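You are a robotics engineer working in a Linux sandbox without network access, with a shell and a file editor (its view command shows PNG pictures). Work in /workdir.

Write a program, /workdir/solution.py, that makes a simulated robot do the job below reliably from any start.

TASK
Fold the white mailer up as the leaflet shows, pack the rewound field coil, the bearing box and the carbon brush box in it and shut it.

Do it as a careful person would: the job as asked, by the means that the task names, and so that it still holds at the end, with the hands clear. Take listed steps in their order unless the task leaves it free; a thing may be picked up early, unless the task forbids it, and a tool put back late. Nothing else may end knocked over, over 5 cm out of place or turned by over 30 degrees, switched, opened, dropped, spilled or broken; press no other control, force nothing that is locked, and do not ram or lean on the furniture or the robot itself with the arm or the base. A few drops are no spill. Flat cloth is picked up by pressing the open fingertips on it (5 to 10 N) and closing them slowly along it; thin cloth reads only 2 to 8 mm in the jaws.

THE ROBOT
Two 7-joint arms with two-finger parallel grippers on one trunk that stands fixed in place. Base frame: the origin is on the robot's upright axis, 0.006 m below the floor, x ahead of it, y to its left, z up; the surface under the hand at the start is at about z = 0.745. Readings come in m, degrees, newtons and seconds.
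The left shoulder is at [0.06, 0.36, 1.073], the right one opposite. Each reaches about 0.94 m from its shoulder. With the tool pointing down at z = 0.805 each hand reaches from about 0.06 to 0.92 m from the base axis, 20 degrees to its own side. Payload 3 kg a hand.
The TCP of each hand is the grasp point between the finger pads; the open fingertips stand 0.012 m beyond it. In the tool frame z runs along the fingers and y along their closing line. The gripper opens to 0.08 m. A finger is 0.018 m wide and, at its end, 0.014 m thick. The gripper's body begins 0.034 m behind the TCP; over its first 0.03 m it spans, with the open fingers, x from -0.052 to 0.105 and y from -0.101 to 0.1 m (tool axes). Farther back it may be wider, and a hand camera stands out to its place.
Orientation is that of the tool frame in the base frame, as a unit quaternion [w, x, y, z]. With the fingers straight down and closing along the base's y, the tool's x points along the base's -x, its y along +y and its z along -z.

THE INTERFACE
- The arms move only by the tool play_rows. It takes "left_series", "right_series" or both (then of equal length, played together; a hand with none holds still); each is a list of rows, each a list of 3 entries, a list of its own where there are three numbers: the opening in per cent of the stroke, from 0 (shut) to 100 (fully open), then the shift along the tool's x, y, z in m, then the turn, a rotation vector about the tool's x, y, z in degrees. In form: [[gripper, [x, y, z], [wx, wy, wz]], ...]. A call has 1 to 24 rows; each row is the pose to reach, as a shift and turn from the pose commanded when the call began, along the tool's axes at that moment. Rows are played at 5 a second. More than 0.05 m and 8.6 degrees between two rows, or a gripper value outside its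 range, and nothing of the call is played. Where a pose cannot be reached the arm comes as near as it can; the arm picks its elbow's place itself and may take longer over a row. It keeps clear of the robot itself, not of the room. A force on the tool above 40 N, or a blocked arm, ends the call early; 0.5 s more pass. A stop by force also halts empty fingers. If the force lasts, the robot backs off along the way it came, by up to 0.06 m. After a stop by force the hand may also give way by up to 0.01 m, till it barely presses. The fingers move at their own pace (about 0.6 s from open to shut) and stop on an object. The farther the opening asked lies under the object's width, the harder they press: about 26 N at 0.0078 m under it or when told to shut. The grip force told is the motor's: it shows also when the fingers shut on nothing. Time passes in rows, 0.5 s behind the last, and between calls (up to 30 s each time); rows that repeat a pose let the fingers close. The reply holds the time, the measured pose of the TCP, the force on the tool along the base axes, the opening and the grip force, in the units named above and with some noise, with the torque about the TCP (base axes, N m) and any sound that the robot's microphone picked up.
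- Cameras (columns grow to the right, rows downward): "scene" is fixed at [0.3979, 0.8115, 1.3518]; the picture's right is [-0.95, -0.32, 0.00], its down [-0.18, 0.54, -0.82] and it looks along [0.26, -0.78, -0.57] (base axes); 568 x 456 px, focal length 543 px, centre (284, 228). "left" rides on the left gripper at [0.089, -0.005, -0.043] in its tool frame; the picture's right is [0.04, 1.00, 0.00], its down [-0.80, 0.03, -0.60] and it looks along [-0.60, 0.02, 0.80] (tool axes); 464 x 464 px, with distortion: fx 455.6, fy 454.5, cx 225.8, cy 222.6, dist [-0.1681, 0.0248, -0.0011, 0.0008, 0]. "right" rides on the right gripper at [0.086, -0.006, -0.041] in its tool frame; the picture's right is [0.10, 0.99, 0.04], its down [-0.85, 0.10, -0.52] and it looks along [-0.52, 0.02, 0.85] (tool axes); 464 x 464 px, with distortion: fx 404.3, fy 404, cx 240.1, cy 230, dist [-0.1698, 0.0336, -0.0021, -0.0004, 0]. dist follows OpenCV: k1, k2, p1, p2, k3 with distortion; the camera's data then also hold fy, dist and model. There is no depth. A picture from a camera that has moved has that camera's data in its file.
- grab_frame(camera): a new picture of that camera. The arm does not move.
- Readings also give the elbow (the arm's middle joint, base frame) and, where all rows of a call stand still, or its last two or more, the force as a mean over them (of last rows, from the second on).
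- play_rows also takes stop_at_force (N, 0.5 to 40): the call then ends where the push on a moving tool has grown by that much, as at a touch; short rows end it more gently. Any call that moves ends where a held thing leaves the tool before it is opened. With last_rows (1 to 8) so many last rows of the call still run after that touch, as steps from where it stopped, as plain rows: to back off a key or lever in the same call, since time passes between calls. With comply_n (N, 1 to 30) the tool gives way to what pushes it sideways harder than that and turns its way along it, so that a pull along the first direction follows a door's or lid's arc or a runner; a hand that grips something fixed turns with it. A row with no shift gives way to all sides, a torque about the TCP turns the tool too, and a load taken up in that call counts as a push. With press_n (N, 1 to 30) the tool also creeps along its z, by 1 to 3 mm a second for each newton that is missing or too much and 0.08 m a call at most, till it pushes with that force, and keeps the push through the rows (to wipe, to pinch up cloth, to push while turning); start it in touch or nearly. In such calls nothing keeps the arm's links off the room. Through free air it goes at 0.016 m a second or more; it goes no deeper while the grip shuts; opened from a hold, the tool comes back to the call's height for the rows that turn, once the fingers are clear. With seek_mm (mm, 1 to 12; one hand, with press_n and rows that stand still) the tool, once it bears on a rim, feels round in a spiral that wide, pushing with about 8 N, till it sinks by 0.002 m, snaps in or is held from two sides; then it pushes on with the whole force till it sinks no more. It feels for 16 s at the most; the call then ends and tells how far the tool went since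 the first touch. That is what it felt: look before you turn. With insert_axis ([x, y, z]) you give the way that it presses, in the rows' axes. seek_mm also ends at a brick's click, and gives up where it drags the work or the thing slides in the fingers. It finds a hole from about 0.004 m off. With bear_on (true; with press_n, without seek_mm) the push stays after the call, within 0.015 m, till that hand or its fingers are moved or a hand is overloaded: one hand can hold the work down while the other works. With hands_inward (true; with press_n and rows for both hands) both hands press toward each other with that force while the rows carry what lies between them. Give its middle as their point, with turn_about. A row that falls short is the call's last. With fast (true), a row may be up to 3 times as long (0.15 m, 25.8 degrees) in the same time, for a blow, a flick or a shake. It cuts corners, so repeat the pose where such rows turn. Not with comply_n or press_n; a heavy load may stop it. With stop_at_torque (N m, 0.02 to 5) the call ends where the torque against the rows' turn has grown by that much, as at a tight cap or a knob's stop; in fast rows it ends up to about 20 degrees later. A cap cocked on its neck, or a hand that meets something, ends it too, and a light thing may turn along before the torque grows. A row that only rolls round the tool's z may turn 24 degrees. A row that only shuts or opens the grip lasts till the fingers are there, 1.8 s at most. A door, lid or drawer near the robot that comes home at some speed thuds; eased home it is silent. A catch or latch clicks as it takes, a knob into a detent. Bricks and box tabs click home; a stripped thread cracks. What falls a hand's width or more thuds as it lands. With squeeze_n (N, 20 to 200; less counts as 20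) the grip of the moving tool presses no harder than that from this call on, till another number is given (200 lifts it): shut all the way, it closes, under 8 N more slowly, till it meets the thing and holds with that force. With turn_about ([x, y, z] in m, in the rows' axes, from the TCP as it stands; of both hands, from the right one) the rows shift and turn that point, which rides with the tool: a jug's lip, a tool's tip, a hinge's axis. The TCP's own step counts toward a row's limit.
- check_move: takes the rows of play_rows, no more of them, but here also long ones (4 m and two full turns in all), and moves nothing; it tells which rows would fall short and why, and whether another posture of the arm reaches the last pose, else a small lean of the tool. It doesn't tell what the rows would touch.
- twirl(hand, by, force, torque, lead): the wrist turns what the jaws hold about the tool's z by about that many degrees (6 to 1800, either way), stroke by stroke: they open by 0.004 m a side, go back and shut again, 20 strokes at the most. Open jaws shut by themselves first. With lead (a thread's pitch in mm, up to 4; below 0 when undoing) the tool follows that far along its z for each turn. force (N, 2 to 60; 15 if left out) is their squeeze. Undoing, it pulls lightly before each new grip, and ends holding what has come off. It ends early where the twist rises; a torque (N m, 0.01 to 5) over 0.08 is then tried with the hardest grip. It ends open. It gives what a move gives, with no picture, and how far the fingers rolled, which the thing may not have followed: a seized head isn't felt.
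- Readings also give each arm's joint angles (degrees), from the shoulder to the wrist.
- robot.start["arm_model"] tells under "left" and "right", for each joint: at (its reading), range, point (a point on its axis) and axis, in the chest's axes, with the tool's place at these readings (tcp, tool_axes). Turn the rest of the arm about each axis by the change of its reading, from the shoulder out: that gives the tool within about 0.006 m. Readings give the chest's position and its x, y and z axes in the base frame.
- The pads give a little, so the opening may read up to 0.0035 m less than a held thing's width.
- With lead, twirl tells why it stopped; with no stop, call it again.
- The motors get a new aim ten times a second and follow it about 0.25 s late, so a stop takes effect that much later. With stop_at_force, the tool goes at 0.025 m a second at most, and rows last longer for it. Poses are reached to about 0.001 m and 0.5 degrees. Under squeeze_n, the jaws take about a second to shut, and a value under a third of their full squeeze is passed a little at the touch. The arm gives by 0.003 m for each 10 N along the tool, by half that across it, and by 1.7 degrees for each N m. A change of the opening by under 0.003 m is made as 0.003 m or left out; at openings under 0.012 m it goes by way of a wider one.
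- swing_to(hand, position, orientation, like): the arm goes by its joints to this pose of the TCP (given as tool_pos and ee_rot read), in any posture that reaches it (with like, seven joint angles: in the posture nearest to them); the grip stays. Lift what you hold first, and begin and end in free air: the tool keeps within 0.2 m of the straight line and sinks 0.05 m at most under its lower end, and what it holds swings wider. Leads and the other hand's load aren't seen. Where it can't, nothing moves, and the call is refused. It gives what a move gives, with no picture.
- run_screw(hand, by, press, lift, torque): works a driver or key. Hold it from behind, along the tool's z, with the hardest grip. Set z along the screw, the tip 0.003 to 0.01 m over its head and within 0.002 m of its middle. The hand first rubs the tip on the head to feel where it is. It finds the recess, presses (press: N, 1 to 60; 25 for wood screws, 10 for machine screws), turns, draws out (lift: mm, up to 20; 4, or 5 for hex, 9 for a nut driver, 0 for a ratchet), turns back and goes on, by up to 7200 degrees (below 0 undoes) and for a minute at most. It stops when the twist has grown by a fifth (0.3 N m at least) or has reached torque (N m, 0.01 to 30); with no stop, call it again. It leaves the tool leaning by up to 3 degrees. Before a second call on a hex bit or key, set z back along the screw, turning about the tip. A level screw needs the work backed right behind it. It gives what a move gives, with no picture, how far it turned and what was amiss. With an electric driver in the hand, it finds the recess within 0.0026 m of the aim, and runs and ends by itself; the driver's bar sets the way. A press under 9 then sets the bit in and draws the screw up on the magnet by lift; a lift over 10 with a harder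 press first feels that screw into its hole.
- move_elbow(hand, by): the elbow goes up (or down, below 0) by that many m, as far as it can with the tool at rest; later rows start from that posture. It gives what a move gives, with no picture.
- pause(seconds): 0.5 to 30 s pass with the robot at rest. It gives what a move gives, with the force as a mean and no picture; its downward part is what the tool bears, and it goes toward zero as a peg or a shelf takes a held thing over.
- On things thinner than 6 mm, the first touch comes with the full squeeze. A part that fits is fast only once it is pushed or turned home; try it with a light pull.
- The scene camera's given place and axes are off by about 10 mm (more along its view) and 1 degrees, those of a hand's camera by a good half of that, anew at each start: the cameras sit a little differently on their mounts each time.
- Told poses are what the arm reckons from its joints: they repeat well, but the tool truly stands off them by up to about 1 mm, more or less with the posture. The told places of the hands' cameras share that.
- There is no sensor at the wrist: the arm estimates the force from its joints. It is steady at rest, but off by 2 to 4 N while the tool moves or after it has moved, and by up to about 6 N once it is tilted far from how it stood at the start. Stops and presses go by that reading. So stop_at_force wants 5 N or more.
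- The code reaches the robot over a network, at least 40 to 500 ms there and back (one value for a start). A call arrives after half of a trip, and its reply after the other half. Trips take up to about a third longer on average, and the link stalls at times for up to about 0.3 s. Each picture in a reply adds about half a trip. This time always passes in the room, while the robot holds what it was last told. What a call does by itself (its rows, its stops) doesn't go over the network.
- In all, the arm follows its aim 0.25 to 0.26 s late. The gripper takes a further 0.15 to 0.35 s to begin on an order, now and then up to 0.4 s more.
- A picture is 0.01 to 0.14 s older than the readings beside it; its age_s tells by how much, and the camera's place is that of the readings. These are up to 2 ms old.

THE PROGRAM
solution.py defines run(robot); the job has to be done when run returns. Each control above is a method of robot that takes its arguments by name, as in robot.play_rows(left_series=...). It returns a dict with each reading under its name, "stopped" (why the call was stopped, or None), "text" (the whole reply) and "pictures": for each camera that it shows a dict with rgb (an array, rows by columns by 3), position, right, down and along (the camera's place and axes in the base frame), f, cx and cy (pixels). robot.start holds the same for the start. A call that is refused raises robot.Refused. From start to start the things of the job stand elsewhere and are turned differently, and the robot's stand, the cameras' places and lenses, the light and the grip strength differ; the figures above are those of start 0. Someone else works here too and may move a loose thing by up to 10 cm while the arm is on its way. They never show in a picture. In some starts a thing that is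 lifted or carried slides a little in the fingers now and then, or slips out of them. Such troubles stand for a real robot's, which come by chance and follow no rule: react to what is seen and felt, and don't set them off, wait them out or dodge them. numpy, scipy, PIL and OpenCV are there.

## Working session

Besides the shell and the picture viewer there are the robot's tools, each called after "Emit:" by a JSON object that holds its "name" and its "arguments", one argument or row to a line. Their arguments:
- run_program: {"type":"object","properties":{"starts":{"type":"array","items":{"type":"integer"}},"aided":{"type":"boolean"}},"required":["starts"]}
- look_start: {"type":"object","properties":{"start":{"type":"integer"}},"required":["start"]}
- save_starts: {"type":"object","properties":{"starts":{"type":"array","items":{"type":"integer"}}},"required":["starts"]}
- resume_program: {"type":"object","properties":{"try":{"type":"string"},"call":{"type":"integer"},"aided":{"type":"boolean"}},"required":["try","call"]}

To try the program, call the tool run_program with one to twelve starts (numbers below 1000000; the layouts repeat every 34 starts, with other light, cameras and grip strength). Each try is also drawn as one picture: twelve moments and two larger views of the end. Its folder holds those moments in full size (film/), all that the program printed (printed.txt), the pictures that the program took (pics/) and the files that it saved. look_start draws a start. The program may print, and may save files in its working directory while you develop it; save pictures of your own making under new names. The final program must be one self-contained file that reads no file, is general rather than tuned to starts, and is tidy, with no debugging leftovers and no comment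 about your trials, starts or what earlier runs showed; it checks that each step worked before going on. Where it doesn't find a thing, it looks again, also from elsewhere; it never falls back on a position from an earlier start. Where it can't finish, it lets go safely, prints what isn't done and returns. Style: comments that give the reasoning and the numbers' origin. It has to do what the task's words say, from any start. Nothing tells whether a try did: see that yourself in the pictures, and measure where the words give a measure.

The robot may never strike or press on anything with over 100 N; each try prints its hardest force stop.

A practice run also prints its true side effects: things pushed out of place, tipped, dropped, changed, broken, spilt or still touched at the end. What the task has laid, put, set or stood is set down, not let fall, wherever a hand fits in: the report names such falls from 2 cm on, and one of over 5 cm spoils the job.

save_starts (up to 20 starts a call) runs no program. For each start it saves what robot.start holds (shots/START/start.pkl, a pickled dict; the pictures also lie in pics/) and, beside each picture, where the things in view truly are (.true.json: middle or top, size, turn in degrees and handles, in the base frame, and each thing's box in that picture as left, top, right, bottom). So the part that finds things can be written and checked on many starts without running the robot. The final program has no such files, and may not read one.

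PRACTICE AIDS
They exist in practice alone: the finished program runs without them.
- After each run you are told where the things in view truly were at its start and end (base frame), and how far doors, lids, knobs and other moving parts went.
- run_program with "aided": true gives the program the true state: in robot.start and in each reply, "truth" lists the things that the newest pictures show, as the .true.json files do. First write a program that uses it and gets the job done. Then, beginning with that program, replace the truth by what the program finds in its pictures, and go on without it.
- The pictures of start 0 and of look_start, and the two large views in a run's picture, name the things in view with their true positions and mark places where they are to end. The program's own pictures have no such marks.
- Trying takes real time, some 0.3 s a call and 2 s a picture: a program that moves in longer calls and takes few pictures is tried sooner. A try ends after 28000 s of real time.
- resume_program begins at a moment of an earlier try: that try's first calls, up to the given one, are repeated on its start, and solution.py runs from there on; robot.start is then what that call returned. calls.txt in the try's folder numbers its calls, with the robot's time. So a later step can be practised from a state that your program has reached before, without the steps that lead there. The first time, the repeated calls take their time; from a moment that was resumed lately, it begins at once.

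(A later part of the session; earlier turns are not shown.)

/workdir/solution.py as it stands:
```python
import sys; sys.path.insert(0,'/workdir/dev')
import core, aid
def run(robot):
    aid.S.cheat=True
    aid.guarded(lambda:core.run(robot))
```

```bash
cd /workdir && cat src/5_fold.py
```

```text
# ---------------------------------------------------------------- folding (all in the mailer frame)
#
# A crease keeps about 0.6 of the angle to which it was bent, less 9 degrees, so each one is bent
# well past where it is to stay.  The mailer weighs next to nothing: one hand holds it while the
# other folds.  Poses are written for the right hand and mirrored for the left.

UPRIGHT = 89   # a side wall only rolls in between a front and a back wall that stand at 84 to 91 degrees
ON_SIDE_WALL = (200, 0, tool(0, 20), 18)   # where, how and how hard a hand holds the open blank


def press_down(arms, side, x, y, R, newtons, over=None):
    """Hold the card on the bench with the open fingertips."""
    on_card = mirrored(resting((x, y, CARD), R, corners=tip_corners(OPEN)), side)
    arms.move(side, [shifted(on_card, z=70), shifted(on_card, z=6)], OPEN, over=over)
    arms.move(side, shifted(on_card, z=-newtons / STIFFNESS), step=2.5)


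def check_grip(arms, side, least, most, what):
    if not least < arms.opening(side) < most:
        raise Setback(f"the {NAME[side]} hand does not hold {what}")


def on_front_wall(side, angle, inward):
    """The grip near the front wall's end; leaning `inward`, it leaves room for the other hand."""
    grip = at((np.interp(inward, (0, 30), (55, 64)), -61.5, 53.5), tool(0, inward), (0, 0, 0))
    return about(FRONT_CREASE, "x", 90 - angle) @ mirrored(grip, side)


def pinch_front_wall(arms, side, angle=UPRIGHT, inward=0):
    """Take the front wall as a handle.  Returns the hand's pose."""
    grip = on_front_wall(side, angle, inward)
    arms.move(side, [shifted(grip, z=70), shifted(grip, z=24)], 70, over=ABOVE_ALL)
    arms.move(side, grip, step=6)
    arms.jaws(side, 0)
    check_grip(arms, side, 1.5, 5, "the front wall")
    return grip


def outside_front(side, angle):
    """A fingertip on the front wall's outer face.  With more than 15 degrees of lean, the hand would
    come down on the robot's own stand; so the wall's edge at first rides on the side of the fingers."""
    R = tool(80, *(np.interp(angle, (75, 135), ends) for ends in ((0, 5), (15, 0))))
    wall = panel_frames({"front": angle})["front"]
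    place = apply(wall, (60, np.interp(angle, (0, 45), (-117.5, -111.5)), 0))
    return mirrored(poking(place, R, -wall[:3, 2]), side)


def push_front_in(arms):
    press_down(arms, LEFT, *ON_SIDE_WALL, ABOVE_ALL)
    arms.move(RIGHT, [outside_front(RIGHT, a) for a in (40, 60, 80, 60)], 0, over=ABOVE_ALL, step=8)


def fold_front(arms):
    """The front wall hangs over the bench's edge.  A fingertip gets under it and bends it over to
    139 degrees, where its ears meet the side walls."""
    on_wall = partial(outside_front, LEFT)
    holder = tool(90, 0, -45)
    below = shifted(on_wall(0), z=-15)
    arms.move_both({LEFT: shifted(below, y=-20, z=120), RIGHT: at((45, 25, 100), holder)},
                   {LEFT: 0, RIGHT: OPEN}, step=30)
    press_down(arms, RIGHT, 45, 25, holder, 22)
    arms.move(LEFT, shifted(below, y=-20, z=30), hold=1)
    if arms.move(LEFT, [shifted(below, y=-20), shifted(below, y=-7)], step=5, stop_at_force=8):
        raise Setback("there is no room under the front wall")
    arms.move(LEFT, [shifted(below, y=-1), on_wall(0)], step=4)
    arms.move(LEFT, [on_wall(a) for a in np.linspace(0, 139, 18)], step=10, hold=1)
    arms.move(LEFT, [on_wall(a) for a in np.linspace(139, 45, 9)] + [shifted(on_wall(45), y=-10, z=60)])
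    arms.nudge(RIGHT, z=70)


def wing_grip(angle, tilt=0, width=0, inset=0, slant=0):
    """The right hand round the flat right wing, with the back wall at `angle` and the floor tipped
    up by `tilt`.  The finger behind the wing touches it."""
    flat = at((125, 199.5 - inset, 1.5), tool(180, 55, slant - 90), (0, width / 2, 0))
    return about(FRONT_CREASE, "x", tilt) @ panel_frames({"back": angle})["back"] @ flat


def fold_back(arms, angles, place):
    """Lift the blank by its front wall, take the right lid wing from the side and swing lid and
    back wall over together: the back wall's crease has the longest lever, so only it gives.
    On the way the blank is brought back from the bench's edge, to `place` (base frame)."""
    under = wing_grip(20, width=OPEN, slant=28)   # slanted to keep the hand's body off the bench
    arms.move(RIGHT, shifted(under, x=90, z=80), OPEN, over=200)
    pinch_front_wall(arms, LEFT, min(angles["front"] + 22, UPRIGHT))   # the jaws draw it up by that much
    handle = on_front_wall(LEFT, UPRIGHT, 0)
    # Far out, the right wrist only gets behind the wing if that is turned toward it.
    far = np.interp(place[0, 3], (470, 540), (0, 1))
    arms.frame = place @ flat_pose(50 * far, 0, -17 * far)
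    arms.move(LEFT, pose((0, 0, 65), turn("y", -17)) @ handle, step=10)
    arms.move(RIGHT, [shifted(under, x=60), under])
    check_grip(arms, LEFT, 1.5, 5, "the front wall")
    arms.move_both({LEFT: handle, RIGHT: wing_grip(4, 23, OPEN)}, step=10)
    # The jaws lag two rows behind the arm, so they are told each opening that much earlier.
    arms.move(RIGHT, [wing_grip(4, 23, w) for w in (70, 55, 40, 25, 10, 3, 3)], [60, 45, 30, 15, 5, 0, 0], hold=2)
    check_grip(arms, RIGHT, 1.5, 5, "the lid wing")
    arms.move(RIGHT, [wing_grip(a, np.interp(a, (4, 50), (23, 0))) for a in np.linspace(4, 90, 14)])
    arms.frame = place
    arms.move_both({LEFT: handle, RIGHT: wing_grip(90)}, step=8)
    # The upright lid holds the blank down while the left hand moves out of its way.
    arms.move(RIGHT, wing_grip(90, inset=4), step=2)
    arms.move(LEFT, None, 50)
    arms.move(LEFT, [shifted(handle, z=40), shifted(handle, x=-150, z=40)], OPEN)
    press_down(arms, LEFT, *ON_SIDE_WALL)
    arms.move(RIGHT, [wing_grip(a, inset=2) for a in np.linspace(90, 137, 9)], hold=2)
    arms.move(RIGHT, [wing_grip(a, inset=2) for a in np.linspace(135, 64, 11)])
    arms.jaws(RIGHT, 60)
    arms.move(RIGHT, arms.here(RIGHT) @ pose((0, 0, -60)))


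def fold_ear(arms, side, wall, wall_angle, over):
    """Push an ear round to 140 degrees with the shut fingers; it springs back to about 70."""
    end = 1 if wall == "back" else -1
    corners = np.vstack([tip_corners(0), tip_corners(0) - (0, 0, 10)]) - (0, 0, TIP)

    def on_ear(angle, gap=0):
        # These leans keep the hand's body clear of the bench, the lid and its wing.
        if wall == "back":
            R = tool(np.interp(angle, (0, 112), (152, 230)), 50, np.interp(angle, (0, 40, 112), (-5, 0, 21)))
        else:
            R = tool(np.interp(angle, (0, 112), (160, 130)), np.interp(angle, (60, 140), (40, 25)), -5)
        name = (wall + " ear", RIGHT)
        ear = panel_frames({wall: wall_angle + 3 * cos_sin(angle)[1], name: angle})[name]
        out = -ear[:3, 2]
        return mirrored(at(apply(ear, (133, end * 96.5, 0)) + out * (gap - (corners @ R.T @ out).min()), R), side)

    start = on_ear(0, 8)
    way_in = [(70, 18, 50), (45, 18, 10), (5, 14, 2)] if wall == "back" else [(5, -18, 55), (5, -14, 2)]
    arms.move(side, [shifted(start, side * x, y, z) for x, y, z in way_in] + [start], 0, over=over)
    arms.move(side, [on_ear(a) for a in np.linspace(0, 140, 14)], hold=1)
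    arms.move(side, [on_ear(a) for a in np.linspace(140, 60, 7)] + [shifted(on_ear(60), x=side * 50, z=50)])


def fold_ears(arms, angles, side):
    press_down(arms, -side, *ON_SIDE_WALL, ABOVE_ALL)
    over = ABOVE_ALL
    for wall in ("back", "front"):
        if angles[wall + " ear", side] < 55:
            fold_ear(arms, side, wall, angles[wall], over)
            over = None


def astride(side, x, z, inward, width):
    """Jaws across the side wall, camera to the robot: the inner fingertip is at (x, z)."""
    return mirrored(at((x, 0, z), tool(90, inward, 8), (0, width / 2 + 7, TIP)), side)


# Places (x, z, lean) of the fingertip that pushes a side wall from 45 degrees to upright.
STANDING_UP = [(170, 76, 35), (140, 90, 28), (115, 95, 18), (97, 95, 14)]


def under_side(side, out=0, up=0):
    return mirrored(at((205 + out, 0, 31 + up), tool(180, 65)), side)


def get_under_side(arms, side, handle, over=None):
    """The other hand lifts the mailer by `handle`, so that this one gets under the flat side wall."""
    arms.move(side, [under_side(side, 60, 70), under_side(side, 55, 5)], 0, over=over)
    arms.move(-side, pose((0, 0, 45), turn("y", -10 * side)) @ handle, step=10)
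    arms.move(side, under_side(side))
    check_grip(arms, -side, 1.5, 5, "the front wall")
    arms.move(-side, handle, step=10)


def behind_side(side, angle, width=OPEN):
    """The outer finger is on the side wall's lower half, and the inner one above its bent upper half."""
    place = apply(panel_frames({("outer", RIGHT): angle})["outer", RIGHT], (146, 0, 0))
    return mirrored(at(place, tool(90, np.interp(angle, (37, 90), (50, 35)), 8), (0, -width / 2, TIP)), side)


def raise_side(arms, angles, side):
    if angles["top", side] + angles["inner", side] > 35:   # it has been rolled over and has sprung back
        way_in = [shifted(behind_side(side, 37), x=side * 70, z=z) for z in (60, 0)]
        arms.move(side, way_in + [behind_side(side, a) for a in np.linspace(37, 90, 7)], OPEN, step=10)
    else:
        half_up = mirrored(at((192, 0, 55), tool(150, 50)), side)
        arms.move(side, [under_side(side), half_up] + [astride(side, *place, 0) for place in STANDING_UP], step=10)


def squeezing(side, width):
    """The outer pad's upper edge lies on the side wall.  Leaning 20 degrees, the inner finger lifts
    the tabs a little as it closes; level, they would jam on the floor short of their slots."""
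    x, lean = (np.interp(width, (38, 46), ends) for ends in ((99.5, 103), (-20, -8)))
    return mirrored(at((x, 0, 44), tool(90, lean, 8), (0, -width / 2, TIP - 17)), side)


def roll_over(arms, side):
    """From the upright side wall on: the inner finger rolls its upper half over the ears and down."""
    over = [astride(side, *place, 46) for place in ((80, 101, 5), (62, 92, 0), (52, 73, 0), (52, 50, 0))]
    if arms.opening(side) > 46:
        arms.move(side, [behind_side(side, 90, w) for w in (70, 58, 46)], [58, 46, 46])
        over = over[-1:]
    else:
        arms.move(side, [astride(side, 95, 97, 10, w) for w in (5, 15, 30, 46)], [15, 30, 46, 46])
    if arms.move(side, over + [squeezing(side, 46)], step=5, stop_at_force=20):
        raise Setback(f"the {NAME[side]} side wall does not go over its ears")


def press_tabs_home(arms, side):
    """The jaws bring the tabs over their slots and push them in, till they click.  With the jaws
    off again, the palm comes down on the wall's narrow top and seats them fully."""
    arms.clicked = False
    for widths in ([38, 32, 27], [23, 19, 16]):
        arms.move(side, [squeezing(side, w) for w in widths], widths, hold=2)
    level = mirrored(at((95, 2, 26), tool(90, 0, 8)), side)
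    for width in (7, 4, 8, 0):   # the doubled wall is 9.5 thick
        arms.move(side, level, step=4)
        arms.jaws(side, 16)
        arms.jaws(side, width)
        check_grip(arms, side, 8, 20, "its side wall")
        for _ in range(6):
            if not arms.clicked:
                arms.bear_down(side, 31, 1)
        arms.move(side, level, 15, hold=2)
        arms.bear_down(side, 31)
        if arms.clicked:
            break
    arms.jaws(side, 46)
    arms.nudge(side, z=70)


def crease_first_side(arms, angles):
    """Bend the right side wall up once, so that it stays off the bench when both hands have let go.
    Folding the ears has pushed the front wall out by some 10 degrees; that is put right too."""
    get_under_side(arms, RIGHT, pinch_front_wall(arms, LEFT, angles["front"] + 8), ABOVE_ALL)
    raise_side(arms, angles, RIGHT)
    arms.move(LEFT, [on_front_wall(LEFT, a, 0) for a in (76, UPRIGHT, UPRIGHT, 80, 71)], step=8)
    way_out = STANDING_UP[::-1] + [(200, 62, 35), (250, 90, 35)]
    arms.move(RIGHT, [astride(RIGHT, *place, 0) for place in way_out], step=12)
    # Card may cling to a pad, so a fingertip on the wall's edge keeps it down while the jaws come off.
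    on_edge = about(FRONT_CREASE, "x", 90 - 71) @ poking((70, -68.5, 64), tool(180, 50), (0, 0, 1))
    arms.move(RIGHT, shifted(on_edge, y=-4, z=12), over=160)
    arms.move(RIGHT, shifted(on_edge, y=1, z=-3), step=3)
    arms.jaws(LEFT, 40)
    arms.move(LEFT, arms.here(LEFT) @ pose((0, 0, -60)))


def lock_first_side(arms, angles):
    """The right wall only rolls over ears that are down.  So the left hand lays its nearly level
    fingers on the highest corners of the two left ears and closes them, which draws front and back
    wall upright and holds the mailer.  A wall that lags has the higher corner and so the better grip."""
    def corner(wall, angle):
        ear = panel_frames({wall: angle, (wall + " ear", RIGHT): angles[wall + " ear", LEFT]})[wall + " ear", RIGHT]
        return apply(ear, (126.5, 120 if wall == "back" else -120, CARD / 2))

    def span(front, back):
        """The opening that has each corner under the middle of a finger, 8 mm outside its pad."""
        return min(corner("back", back)[1] - corner("front", front)[1] - 16, OPEN)

    def on_ears(front, back, z=0, roll=0):
        _, y, top = corner("back", back)
        _, apart, drop = corner("front", front) - (0, y, top)
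        R = tool(180, 82, np.degrees(drop / apart) - roll)
        return mirrored(at((108, y, top + z), R, (-9, span(front, back) / 2 + 8, 0)), LEFT)

    def fetch(start, end):
        """At first the corners are too far apart.  So the hand, rolled a little, fetches the back one."""
        rolled = [on_ears(front, a, z - 1, 3.5) for a in np.linspace(start, end, 5)]
        arms.move(LEFT, rolled + [on_ears(front, end, z)], step=4, hold=2)
        return end

    front, back = angles["front"], angles["back"]
    above = on_ears(front, back, 7, 3.5)
    arms.move_both({LEFT: [shifted(above, x=-90, z=60), shifted(above, x=-40, z=16), above],
                    RIGHT: [under_side(RIGHT, 60, 70), under_side(RIGHT, 40)]},
                   {LEFT: OPEN, RIGHT: 0}, over=ABOVE_ALL, hold=2)
    press = arms.force(LEFT)[2] + 14   # tilted this far, the hand reads a force even in free air
    z = 8 + arms.bear_down(LEFT, press)
    back = fetch(back, 72)
    z += arms.bear_down(LEFT, press, 2)
    raise_side(arms, angles, RIGHT)   # any later, its own ears would pin it down
    back = fetch(back, next((a for a in range(back, UPRIGHT) if span(front, a) < OPEN), UPRIGHT))
    for steps_left in range(8, 0, -1):   # small steps, for the jaws do not keep time with the arm
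        z += arms.bear_down(LEFT, press, 1)
        front, back = (angle + (UPRIGHT - angle) / steps_left for angle in (front, back))
        arms.move(LEFT, [arms.here(LEFT), on_ears(front, back, z)], span(front, back), step=1, hold=2)
    roll_over(arms, RIGHT)
    press_tabs_home(arms, RIGHT)
    arms.move(LEFT, [shifted(arms.here(LEFT), z=35), shifted(arms.here(LEFT), x=-90, z=55)])


def lock_second_side(arms, angles):
    """Front and back wall now stand by themselves, and their ears lie on the flat left wall.  The
    open jaws go in between the ears and spread, which bends both to 160 degrees: they stay near 90."""
    def between_ears(x, z=42):
        return mirrored(at((x, 0, z), tool(180, 60)), LEFT)

    handle = pinch_front_wall(arms, RIGHT, inward=30)
    over = ABOVE_ALL
    if angles["outer", LEFT] < 20:
        arms.move(LEFT, [between_ears(190, 120), between_ears(155)], 50, over=over)
        arms.move(LEFT, between_ears(62), step=10)
        arms.move(LEFT, [between_ears(62)] * 3, [60, 68, 73], hold=3)
        arms.move(LEFT, None, 50, hold=1)
        arms.move(LEFT, between_ears(155), step=12)
        over = None
    get_under_side(arms, LEFT, handle, over)
    raise_side(arms, angles, LEFT)
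    roll_over(arms, LEFT)
    arms.jaws(RIGHT, 50)   # the left hand is about to lean into this one's place
    arms.move(RIGHT, handle @ pose((0, 0, -130)))
    press_tabs_home(arms, LEFT)


def fingertip(R, width, end=-1):
    """Inner and outer edge of the fingertip that is nearer to the robot or (end = 1) of the other one."""
    return np.array([[0, end * np.sign(R[1, 1]) * y, TIP] for y in (width / 2, width / 2 + 14)])


def fold_wing(arms, side, angle=0, lid=0):
    """From `angle` on, one finger goes round the wing's crease and the other stays behind the lid;
    then the jaws squeeze the wing flat on the lid, which also makes a firm hold of the lid."""
    R = tool(180, 80)
    # On a half shut lid the fingers work nearer to the flap, to stay above the side wall.
    with_lid = about(LID_CREASE, "x", lid) @ pose((0, 0, lid / 3))

    def on_wing(angle, gap=0):
        wing = panel_frames({"back": 90, ("wing", RIGHT): angle})["wing", RIGHT]
        out = -wing[:3, 2]
        place = apply(wing, (121, 197, 0)) + out * (gap + 1.5 * abs(out[0]))
        return with_lid @ mirrored(poking(place, R, out, fingertip(R, 50)), side)

    start = on_wing(angle, 12)
    arms.move(side, [shifted(start, x=side * 90, z=60), shifted(start, x=side * 50), start], 50, over=ABOVE_ALL)
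    arms.move(side, [on_wing(a) for a in np.linspace(angle, 155, 17)])
    shutting = [with_lid @ mirrored(at((56, y, 137), R), side) for y in (68, 64, 62, 61, 60)]
    arms.move(side, shutting, [35, 25, 15, 5, 0], hold=2)
    check_grip(arms, side, 4.5, 12, "the lid and its wing")


def let_wing_go(arms, side):
    arms.jaws(side, 30)
    arms.nudge(side, y=-12, width=50, hold=2)
    arms.move(side, [shifted(arms.here(side), x=side * x, y=-2) for x in (40, 80)], step=8)


def square_wing(arms):
    """A crease that is held bent for long keeps more of it, so the right wing leans in by 13 degrees.
    The slanted front pad goes round its free edge (at y = 6) and draws it out a little past square."""
    R = turn("z", -40) @ tool(180, 80)
    path = ((115, -15), (55, -10), (57, 14), (80, 14), (80, -10), (115, -15))
    arms.move(RIGHT, [at((x, y, 132), R, fingertip(R, OPEN)[0]) for x, y in path], OPEN, step=6)


def fold_wings(arms, angles):
    """Ends with the right hand holding the upright lid."""
    for side in SIDES[int(angles["wing", LEFT] > 80):]:
        # The other hand steadies the lid by its flap and presses the box on the bench through it.
        flap = mirrored(at((30, 61.5, 212), tool(0, 10)), -side)
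        arms.move(-side, [shifted(flap, z=50), flap], 70, over=ABOVE_ALL)
        arms.jaws(-side, 0)
        check_grip(arms, -side, 1.5, 5, "the tuck flap")
        arms.nudge(-side, z=-3)
        fold_wing(arms, side)
        if side == LEFT:
            let_wing_go(arms, LEFT)
            arms.jaws(RIGHT, 50)
            arms.move(RIGHT, [shifted(flap, z=50), shifted(flap, x=180, z=70)], step=30)


def lean_on_wall(arms, side, over=None):
    """Hold the box by the top of a side wall, with the hand nearly level and out of the lid's way."""
    on_wall = mirrored(poking((96, 0, 66.5), tool(180, 78), (0, 0, 1)), side)
    arms.move(side, [shifted(on_wall, x=side * 60, z=40), shifted(on_wall, z=8)], 50, over=over)
    arms.move(side, shifted(on_wall, z=-8), step=3)


def leave_wall(arms, side):
    arms.move(side, [shifted(arms.here(side), x=side * x, z=30) for x in (10, 90)])


def raise_lid(arms, lid):
    """If the lid has sprung up again, half shut, the right hand takes it back to upright."""
    lean_on_wall(arms, LEFT, ABOVE_ALL)
    fold_wing(arms, RIGHT, 85, lid)
    arms.move(RIGHT, [about(LID_CREASE, "x", -lid * t) @ arms.here(RIGHT) for t in fractions(12)], hold=4)
    leave_wall(arms, LEFT)


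def on_tuck(lid, angle, gap=0):
    """The left hand's front finger on the tuck flap.  At 108 degrees the jaws, 38 apart, clasp the
    corner: that finger lies on the flap and the other one behind the lid."""
    R = tool(0, 10, lid + np.interp(angle, (0, 108), (-20, -30)))
    tuck = panel_frames({"back": 90, "lid": lid, "tuck": angle})["tuck"]
    out = -tuck[:3, 2]
    place = apply(tuck, (0, 244 + np.interp(angle, (50, 108), (44, 37)), 0)) + out * gap
    return mirrored(resting(place, R, out, fingertip(R, 38)), LEFT)


def on_lid(angle, reach=228, ahead=-8):
    """The left hand's back finger on the lid, at y = `reach` of the flat blank."""
    R = tool(0, 10, ahead)
    lid = panel_frames({"back": 90, "lid": angle})["lid"]
    return mirrored(poking(apply(lid, (0, reach, -1.5)), R, -lid[:3, 2], fingertip(R, 33, 1)), LEFT)


def tuck_in(arms):
    """Bend the flap, take the lid over from the right hand and swing it down.  The flap's tip passes
    inside the front wall from 104 degrees on; closing the jaws on the corner by 5 mm gives about 113."""
    arms.jaws(LEFT, 38)
    arms.move(LEFT, on_tuck(0, 0, 15), over=265)
    arms.move(LEFT, [on_tuck(0, a) for a in np.linspace(0, 108, 16)], step=8)
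    arms.jaws(LEFT, 33)
    let_wing_go(arms, RIGHT)
    square_wing(arms)
    # The flap's spring would push the box away and the corner out of the jaws.  So the box is held,
    # and the arc closes in on it by 3 mm, which is more than the cameras may have been off.
    lean_on_wall(arms, RIGHT)
    arms.move(LEFT, [shifted(on_tuck(a, 108), y=min(a / 15, 3)) for a in range(0, 73, 4)])
    # Now the flap is 16 mm in.  The hand rolls over its back finger, which lifts the front one off the flap.
    arms.move(LEFT, [on_lid(*stage) for stage in np.linspace((74, 216, 42), (78, 228, -8), 8)])


def shut_lid(arms, angles):
    """Fold both wings and the tuck flap in and press the lid home; a second try goes on from where it is."""
    if angles["lid"] > 66:
        lean_on_wall(arms, RIGHT, ABOVE_ALL)
        arms.move(LEFT, shifted(on_lid(66), z=15), 33, over=ABOVE_ALL)
    else:
        if angles["lid"] < 15 and angles["tuck"] < 25:
            fold_wings(arms, angles)
        else:
            raise_lid(arms, angles["lid"])
        tuck_in(arms)
    arms.move(LEFT, [on_lid(a) for a in (78, 82, 86, 89, 92)], step=3, hold=2)
    blocked = arms.force(LEFT)[2] > 18   # a lid that is home stops the finger with 6 N at most
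    arms.nudge(LEFT, z=60)
    leave_wall(arms, RIGHT)
    if blocked:
        raise Setback("something keeps the lid from going home")
```

```bash
cd /workdir && cat src/4_move.py
```

```text
# ---------------------------------------------------------------- moving the goods and the blank

NOTCH = np.array([151.0, 63.0])   # the inner corner between an ear and a side wall of the flat blank
CARRY = 45                        # fingertip height at which a held thing clears the others
GRIP_HEIGHT = 7                   # clears the card and leaves 9 mm or more of the goods between the pads


def upright(side, x, y, twist=0):
    """Fingers down and camera to the robot; close to its shoulder and far out, the hand has to lean."""
    return tool(90 - twist, 0, np.interp(stretch(side, x, y), (240, 330, 750, 860), (-25, 0, 0, 38)))


def distance_to(mask):
    """For each point of the bench map, how far the nearest one in `mask` is."""
    return 2 * ndimage.distance_transform_edt(~mask)


def distance_from(place):
    return np.linalg.norm(BENCH_MAP[..., :2] - place[:2], axis=-1)


def best_point(cost):
    return BENCH_MAP[np.unravel_index(cost.argmin(), cost.shape)]


def feel_bench(arms, bare):
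    """The height of the bench top, felt where the wood is bare all round."""
    x, y, _ = best_point(distance_from((0, 520)) - 20 * np.minimum(distance_to(~bare), 70))
    side = nearer_hand(x)
    arms.move_both({side: at((x, y, 32), tool(90)), -side: mirrored(ASIDE, -side)}, {side: 0}, over=150, hold=1)
    height = arms.feel_down(side, 64, step=1.5)
    arms.nudge(side, z=60)
    if height is None:
        raise Setback("the bench top was not felt")
    return height


def slide_blank(arms, blank, goal):
    """Two fingertips in opposite notches cage the blank, without squeezing it, and slide it toward
    `goal`.  The arms allow the line between them 70 degrees either way, so a large turn takes two goes."""
    yaw, wanted = yaw_of(blank), yaw_of(goal @ inverse(blank))
    choices = []
    for diagonal in ((1, 1), (1, -1)):
        line = wrapped(yaw + diagonal[1] * np.degrees(np.arctan2(*NOTCH[::-1])), 180)
        swing = np.clip(line + wanted, -70, 70) - line
        choices.append((abs(line) > 70, round(abs(wanted - swing)), abs(line - 20), swing, diagonal))
    *_, swing, diagonal = min(choices)
    right_corner = np.array(diagonal) * np.sign(blank[0, :2] @ (NOTCH * diagonal))
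    half_tip = np.array([14, 9])

    def in_notch(side, T, gap, z):
        x, y, _ = apply(T, (*side * right_corner * (NOTCH + abs(T[:2, :2].T) @ half_tip + gap), 0))
        return resting((x, y, z), upright(side, x, y))

    arms.move_both({side: [in_notch(side, blank, 14, z) for z in (50, 7)] for side in SIDES},
                   dict.fromkeys(SIDES, 0), over=120, hold=1)
    ride = {}
    for side in SIDES:
        felt = arms.feel_down(side, 10, step=1)   # None beyond the bench's edge
        if felt is not None and felt > 2:
            raise Setback("a fingertip came down on the card")
        ride[side] = 1.7 if felt is None else felt + 1.3   # about half the card's thickness
        arms.move(side, in_notch(side, blank, 14, ride[side]))
    arms.move_both({side: in_notch(side, blank, 2, ride[side]) for side in SIDES}, step=5)
    # Shifting comes first: only at the goal is there sure to be room for turning.
    way = apply(goal, BLANK_MIDDLE) - apply(blank, BLANK_MIDDLE)
    path = [shifted(blank, *way * t) for t in np.linspace(0, 1, 5)]
    path += [path[-1] @ about(BLANK_MIDDLE, "z", a) for a in np.linspace(0, swing, 2 + int(abs(swing) / 3))]
    arms.move_both({side: [in_notch(side, T, 2, ride[side]) for T in path] for side in SIDES}, step=12)
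    arms.move_both({side: [in_notch(side, path[-1], 8, z) for z in (ride[side], 50)] for side in SIDES})


def pick_up(arms, name, place, crosswise):
    """Take a thing across its width, or `crosswise` to that.  Returns the hand that holds it."""
    x, y, heading = place
    side = nearer_hand(x)
    _, length, width = GOODS[name]
    twist = wrapped(wrapped(heading + 90, 90 if length == width else 180) + 90 * crosswise, 180)
    opening = min((length if crosswise else width) + 26, OPEN)
    grip = resting((x, y, GRIP_HEIGHT), upright(side, x, y, twist), corners=tip_corners(width / 2))
    arms.move(side, [shifted(grip, z=70), shifted(grip, z=22)], opening, step=40, hold=1)
    if arms.move(side, grip, step=4, stop_at_force=7) and arms.height(side) > 12:
        raise Obstructed(f"a finger came down on something at the {name}")
    arms.move(side, None, 0, hold=4, squeeze_n=20)   # the gentlest grip, for the cartons' sake
    check_grip(arms, side, 12, length + 10, "the " + name)
    arms.nudge(side, z=CARRY - GRIP_HEIGHT, step=10)
    check_grip(arms, side, 12, length + 10, "the " + name)
    return side


def set_down(arms, side, name, spot_on):
    """Lower the held thing toward the pose `spot_on` till it stands, and let go of it."""
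    check_grip(arms, side, 12, OPEN, "the " + name)
    arms.move(side, shifted(spot_on, z=22), hold=1)
    arms.feel_down(side, 30, step=2)
    arms.jaws(side, arms.opening(side) + 8, squeeze_n=200)
    arms.move(side, arms.here(side) @ pose((0, 0, -70)), step=12)


def park(arms, side, name, x, y):
    standing = resting((x, y, GRIP_HEIGHT), upright(side, x, y))
    arms.move(side, shifted(standing, z=CARRY - GRIP_HEIGHT))
    set_down(arms, side, name, standing)


def place_in_row(end, width):
    """Where a thing of this width is to lie: in the middle of the mailer or at one `end`.  On the left
    the outer finger just has room; on the right the lid's wing may lean in as far as x = 73."""
    return np.array([end * (66.5 - width / 2) - 2.5, -3])


def clear_of_lid(name, x, y, heading):
    """Whether the wings (at x = -82 and 73) and the tuck flap (y = -55) pass a thing that lies so."""
    _, length, width = GOODS[name]
    along, across = abs(cos_sin(heading)) @ ((length, width), (width, length)) / 2
    return -80 + along < x < 71 - along and y > -52 + across


def pack(arms, side, name, end):
    """The hand is longer than the box, so at an `end` it leans inward: that keeps its palm and the
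    finger's root off the side wall."""
    standing = at((*place_in_row(end, arms.opening(side)), CARD + GRIP_HEIGHT + 4), tool(90, -13 * end))
    # The thing stays low till it is beside the mailer and then goes over the side wall, in front of the lid.
    way_in = nearer_hand(arms.here(side)[0, 3])
    arms.move(side, [at((way_in * 260, -10, CARRY), tool(90)), at((way_in * 190, -10, 90), tool(90)),
                     shifted(standing, z=82)])
    set_down(arms, side, name, standing)


def drag(arms, start, end):
    """Close to a wall the fingers have no room round a thing, so they draw it away by its top."""
    side = nearer_hand(start[0])
    start = (start[0], min(start[1], 5))   # any farther back, the hand would come down on the lid
    R = tool(90, 13 * np.sign(end[0] - start[0]))
    arms.move(side, [resting((start[0], -10, 110), R), resting((*start, 70), R)], 0, over=ABOVE_ALL, hold=1)
    top = arms.feel_down(side, 58, step=2)   # it may lean on the wall
    if top is not None:
        arms.move(side, [resting((*place, top - 6 / STIFFNESS), R) for place in (start, end)], step=4, hold=1)
    arms.nudge(side, z=90, step=10)
```

```bash
cd /workdir && ./build && cp dev/core.py solution.py && wc -l solution.py && python3 -m pyflakes solution.py 2>/dev/null; awk 'length>120' solution.py | wc -l; grep -n "open(\|pickle\|import " solution.py
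```

```text
1519 solution.py
0
8:import re
9:from contextlib import suppress
10:from functools import partial
12:import cv2
13:import numpy as np
14:from scipy import ndimage
15:from scipy.optimize import least_squares
16:from scipy.spatial.transform import Rotation
```

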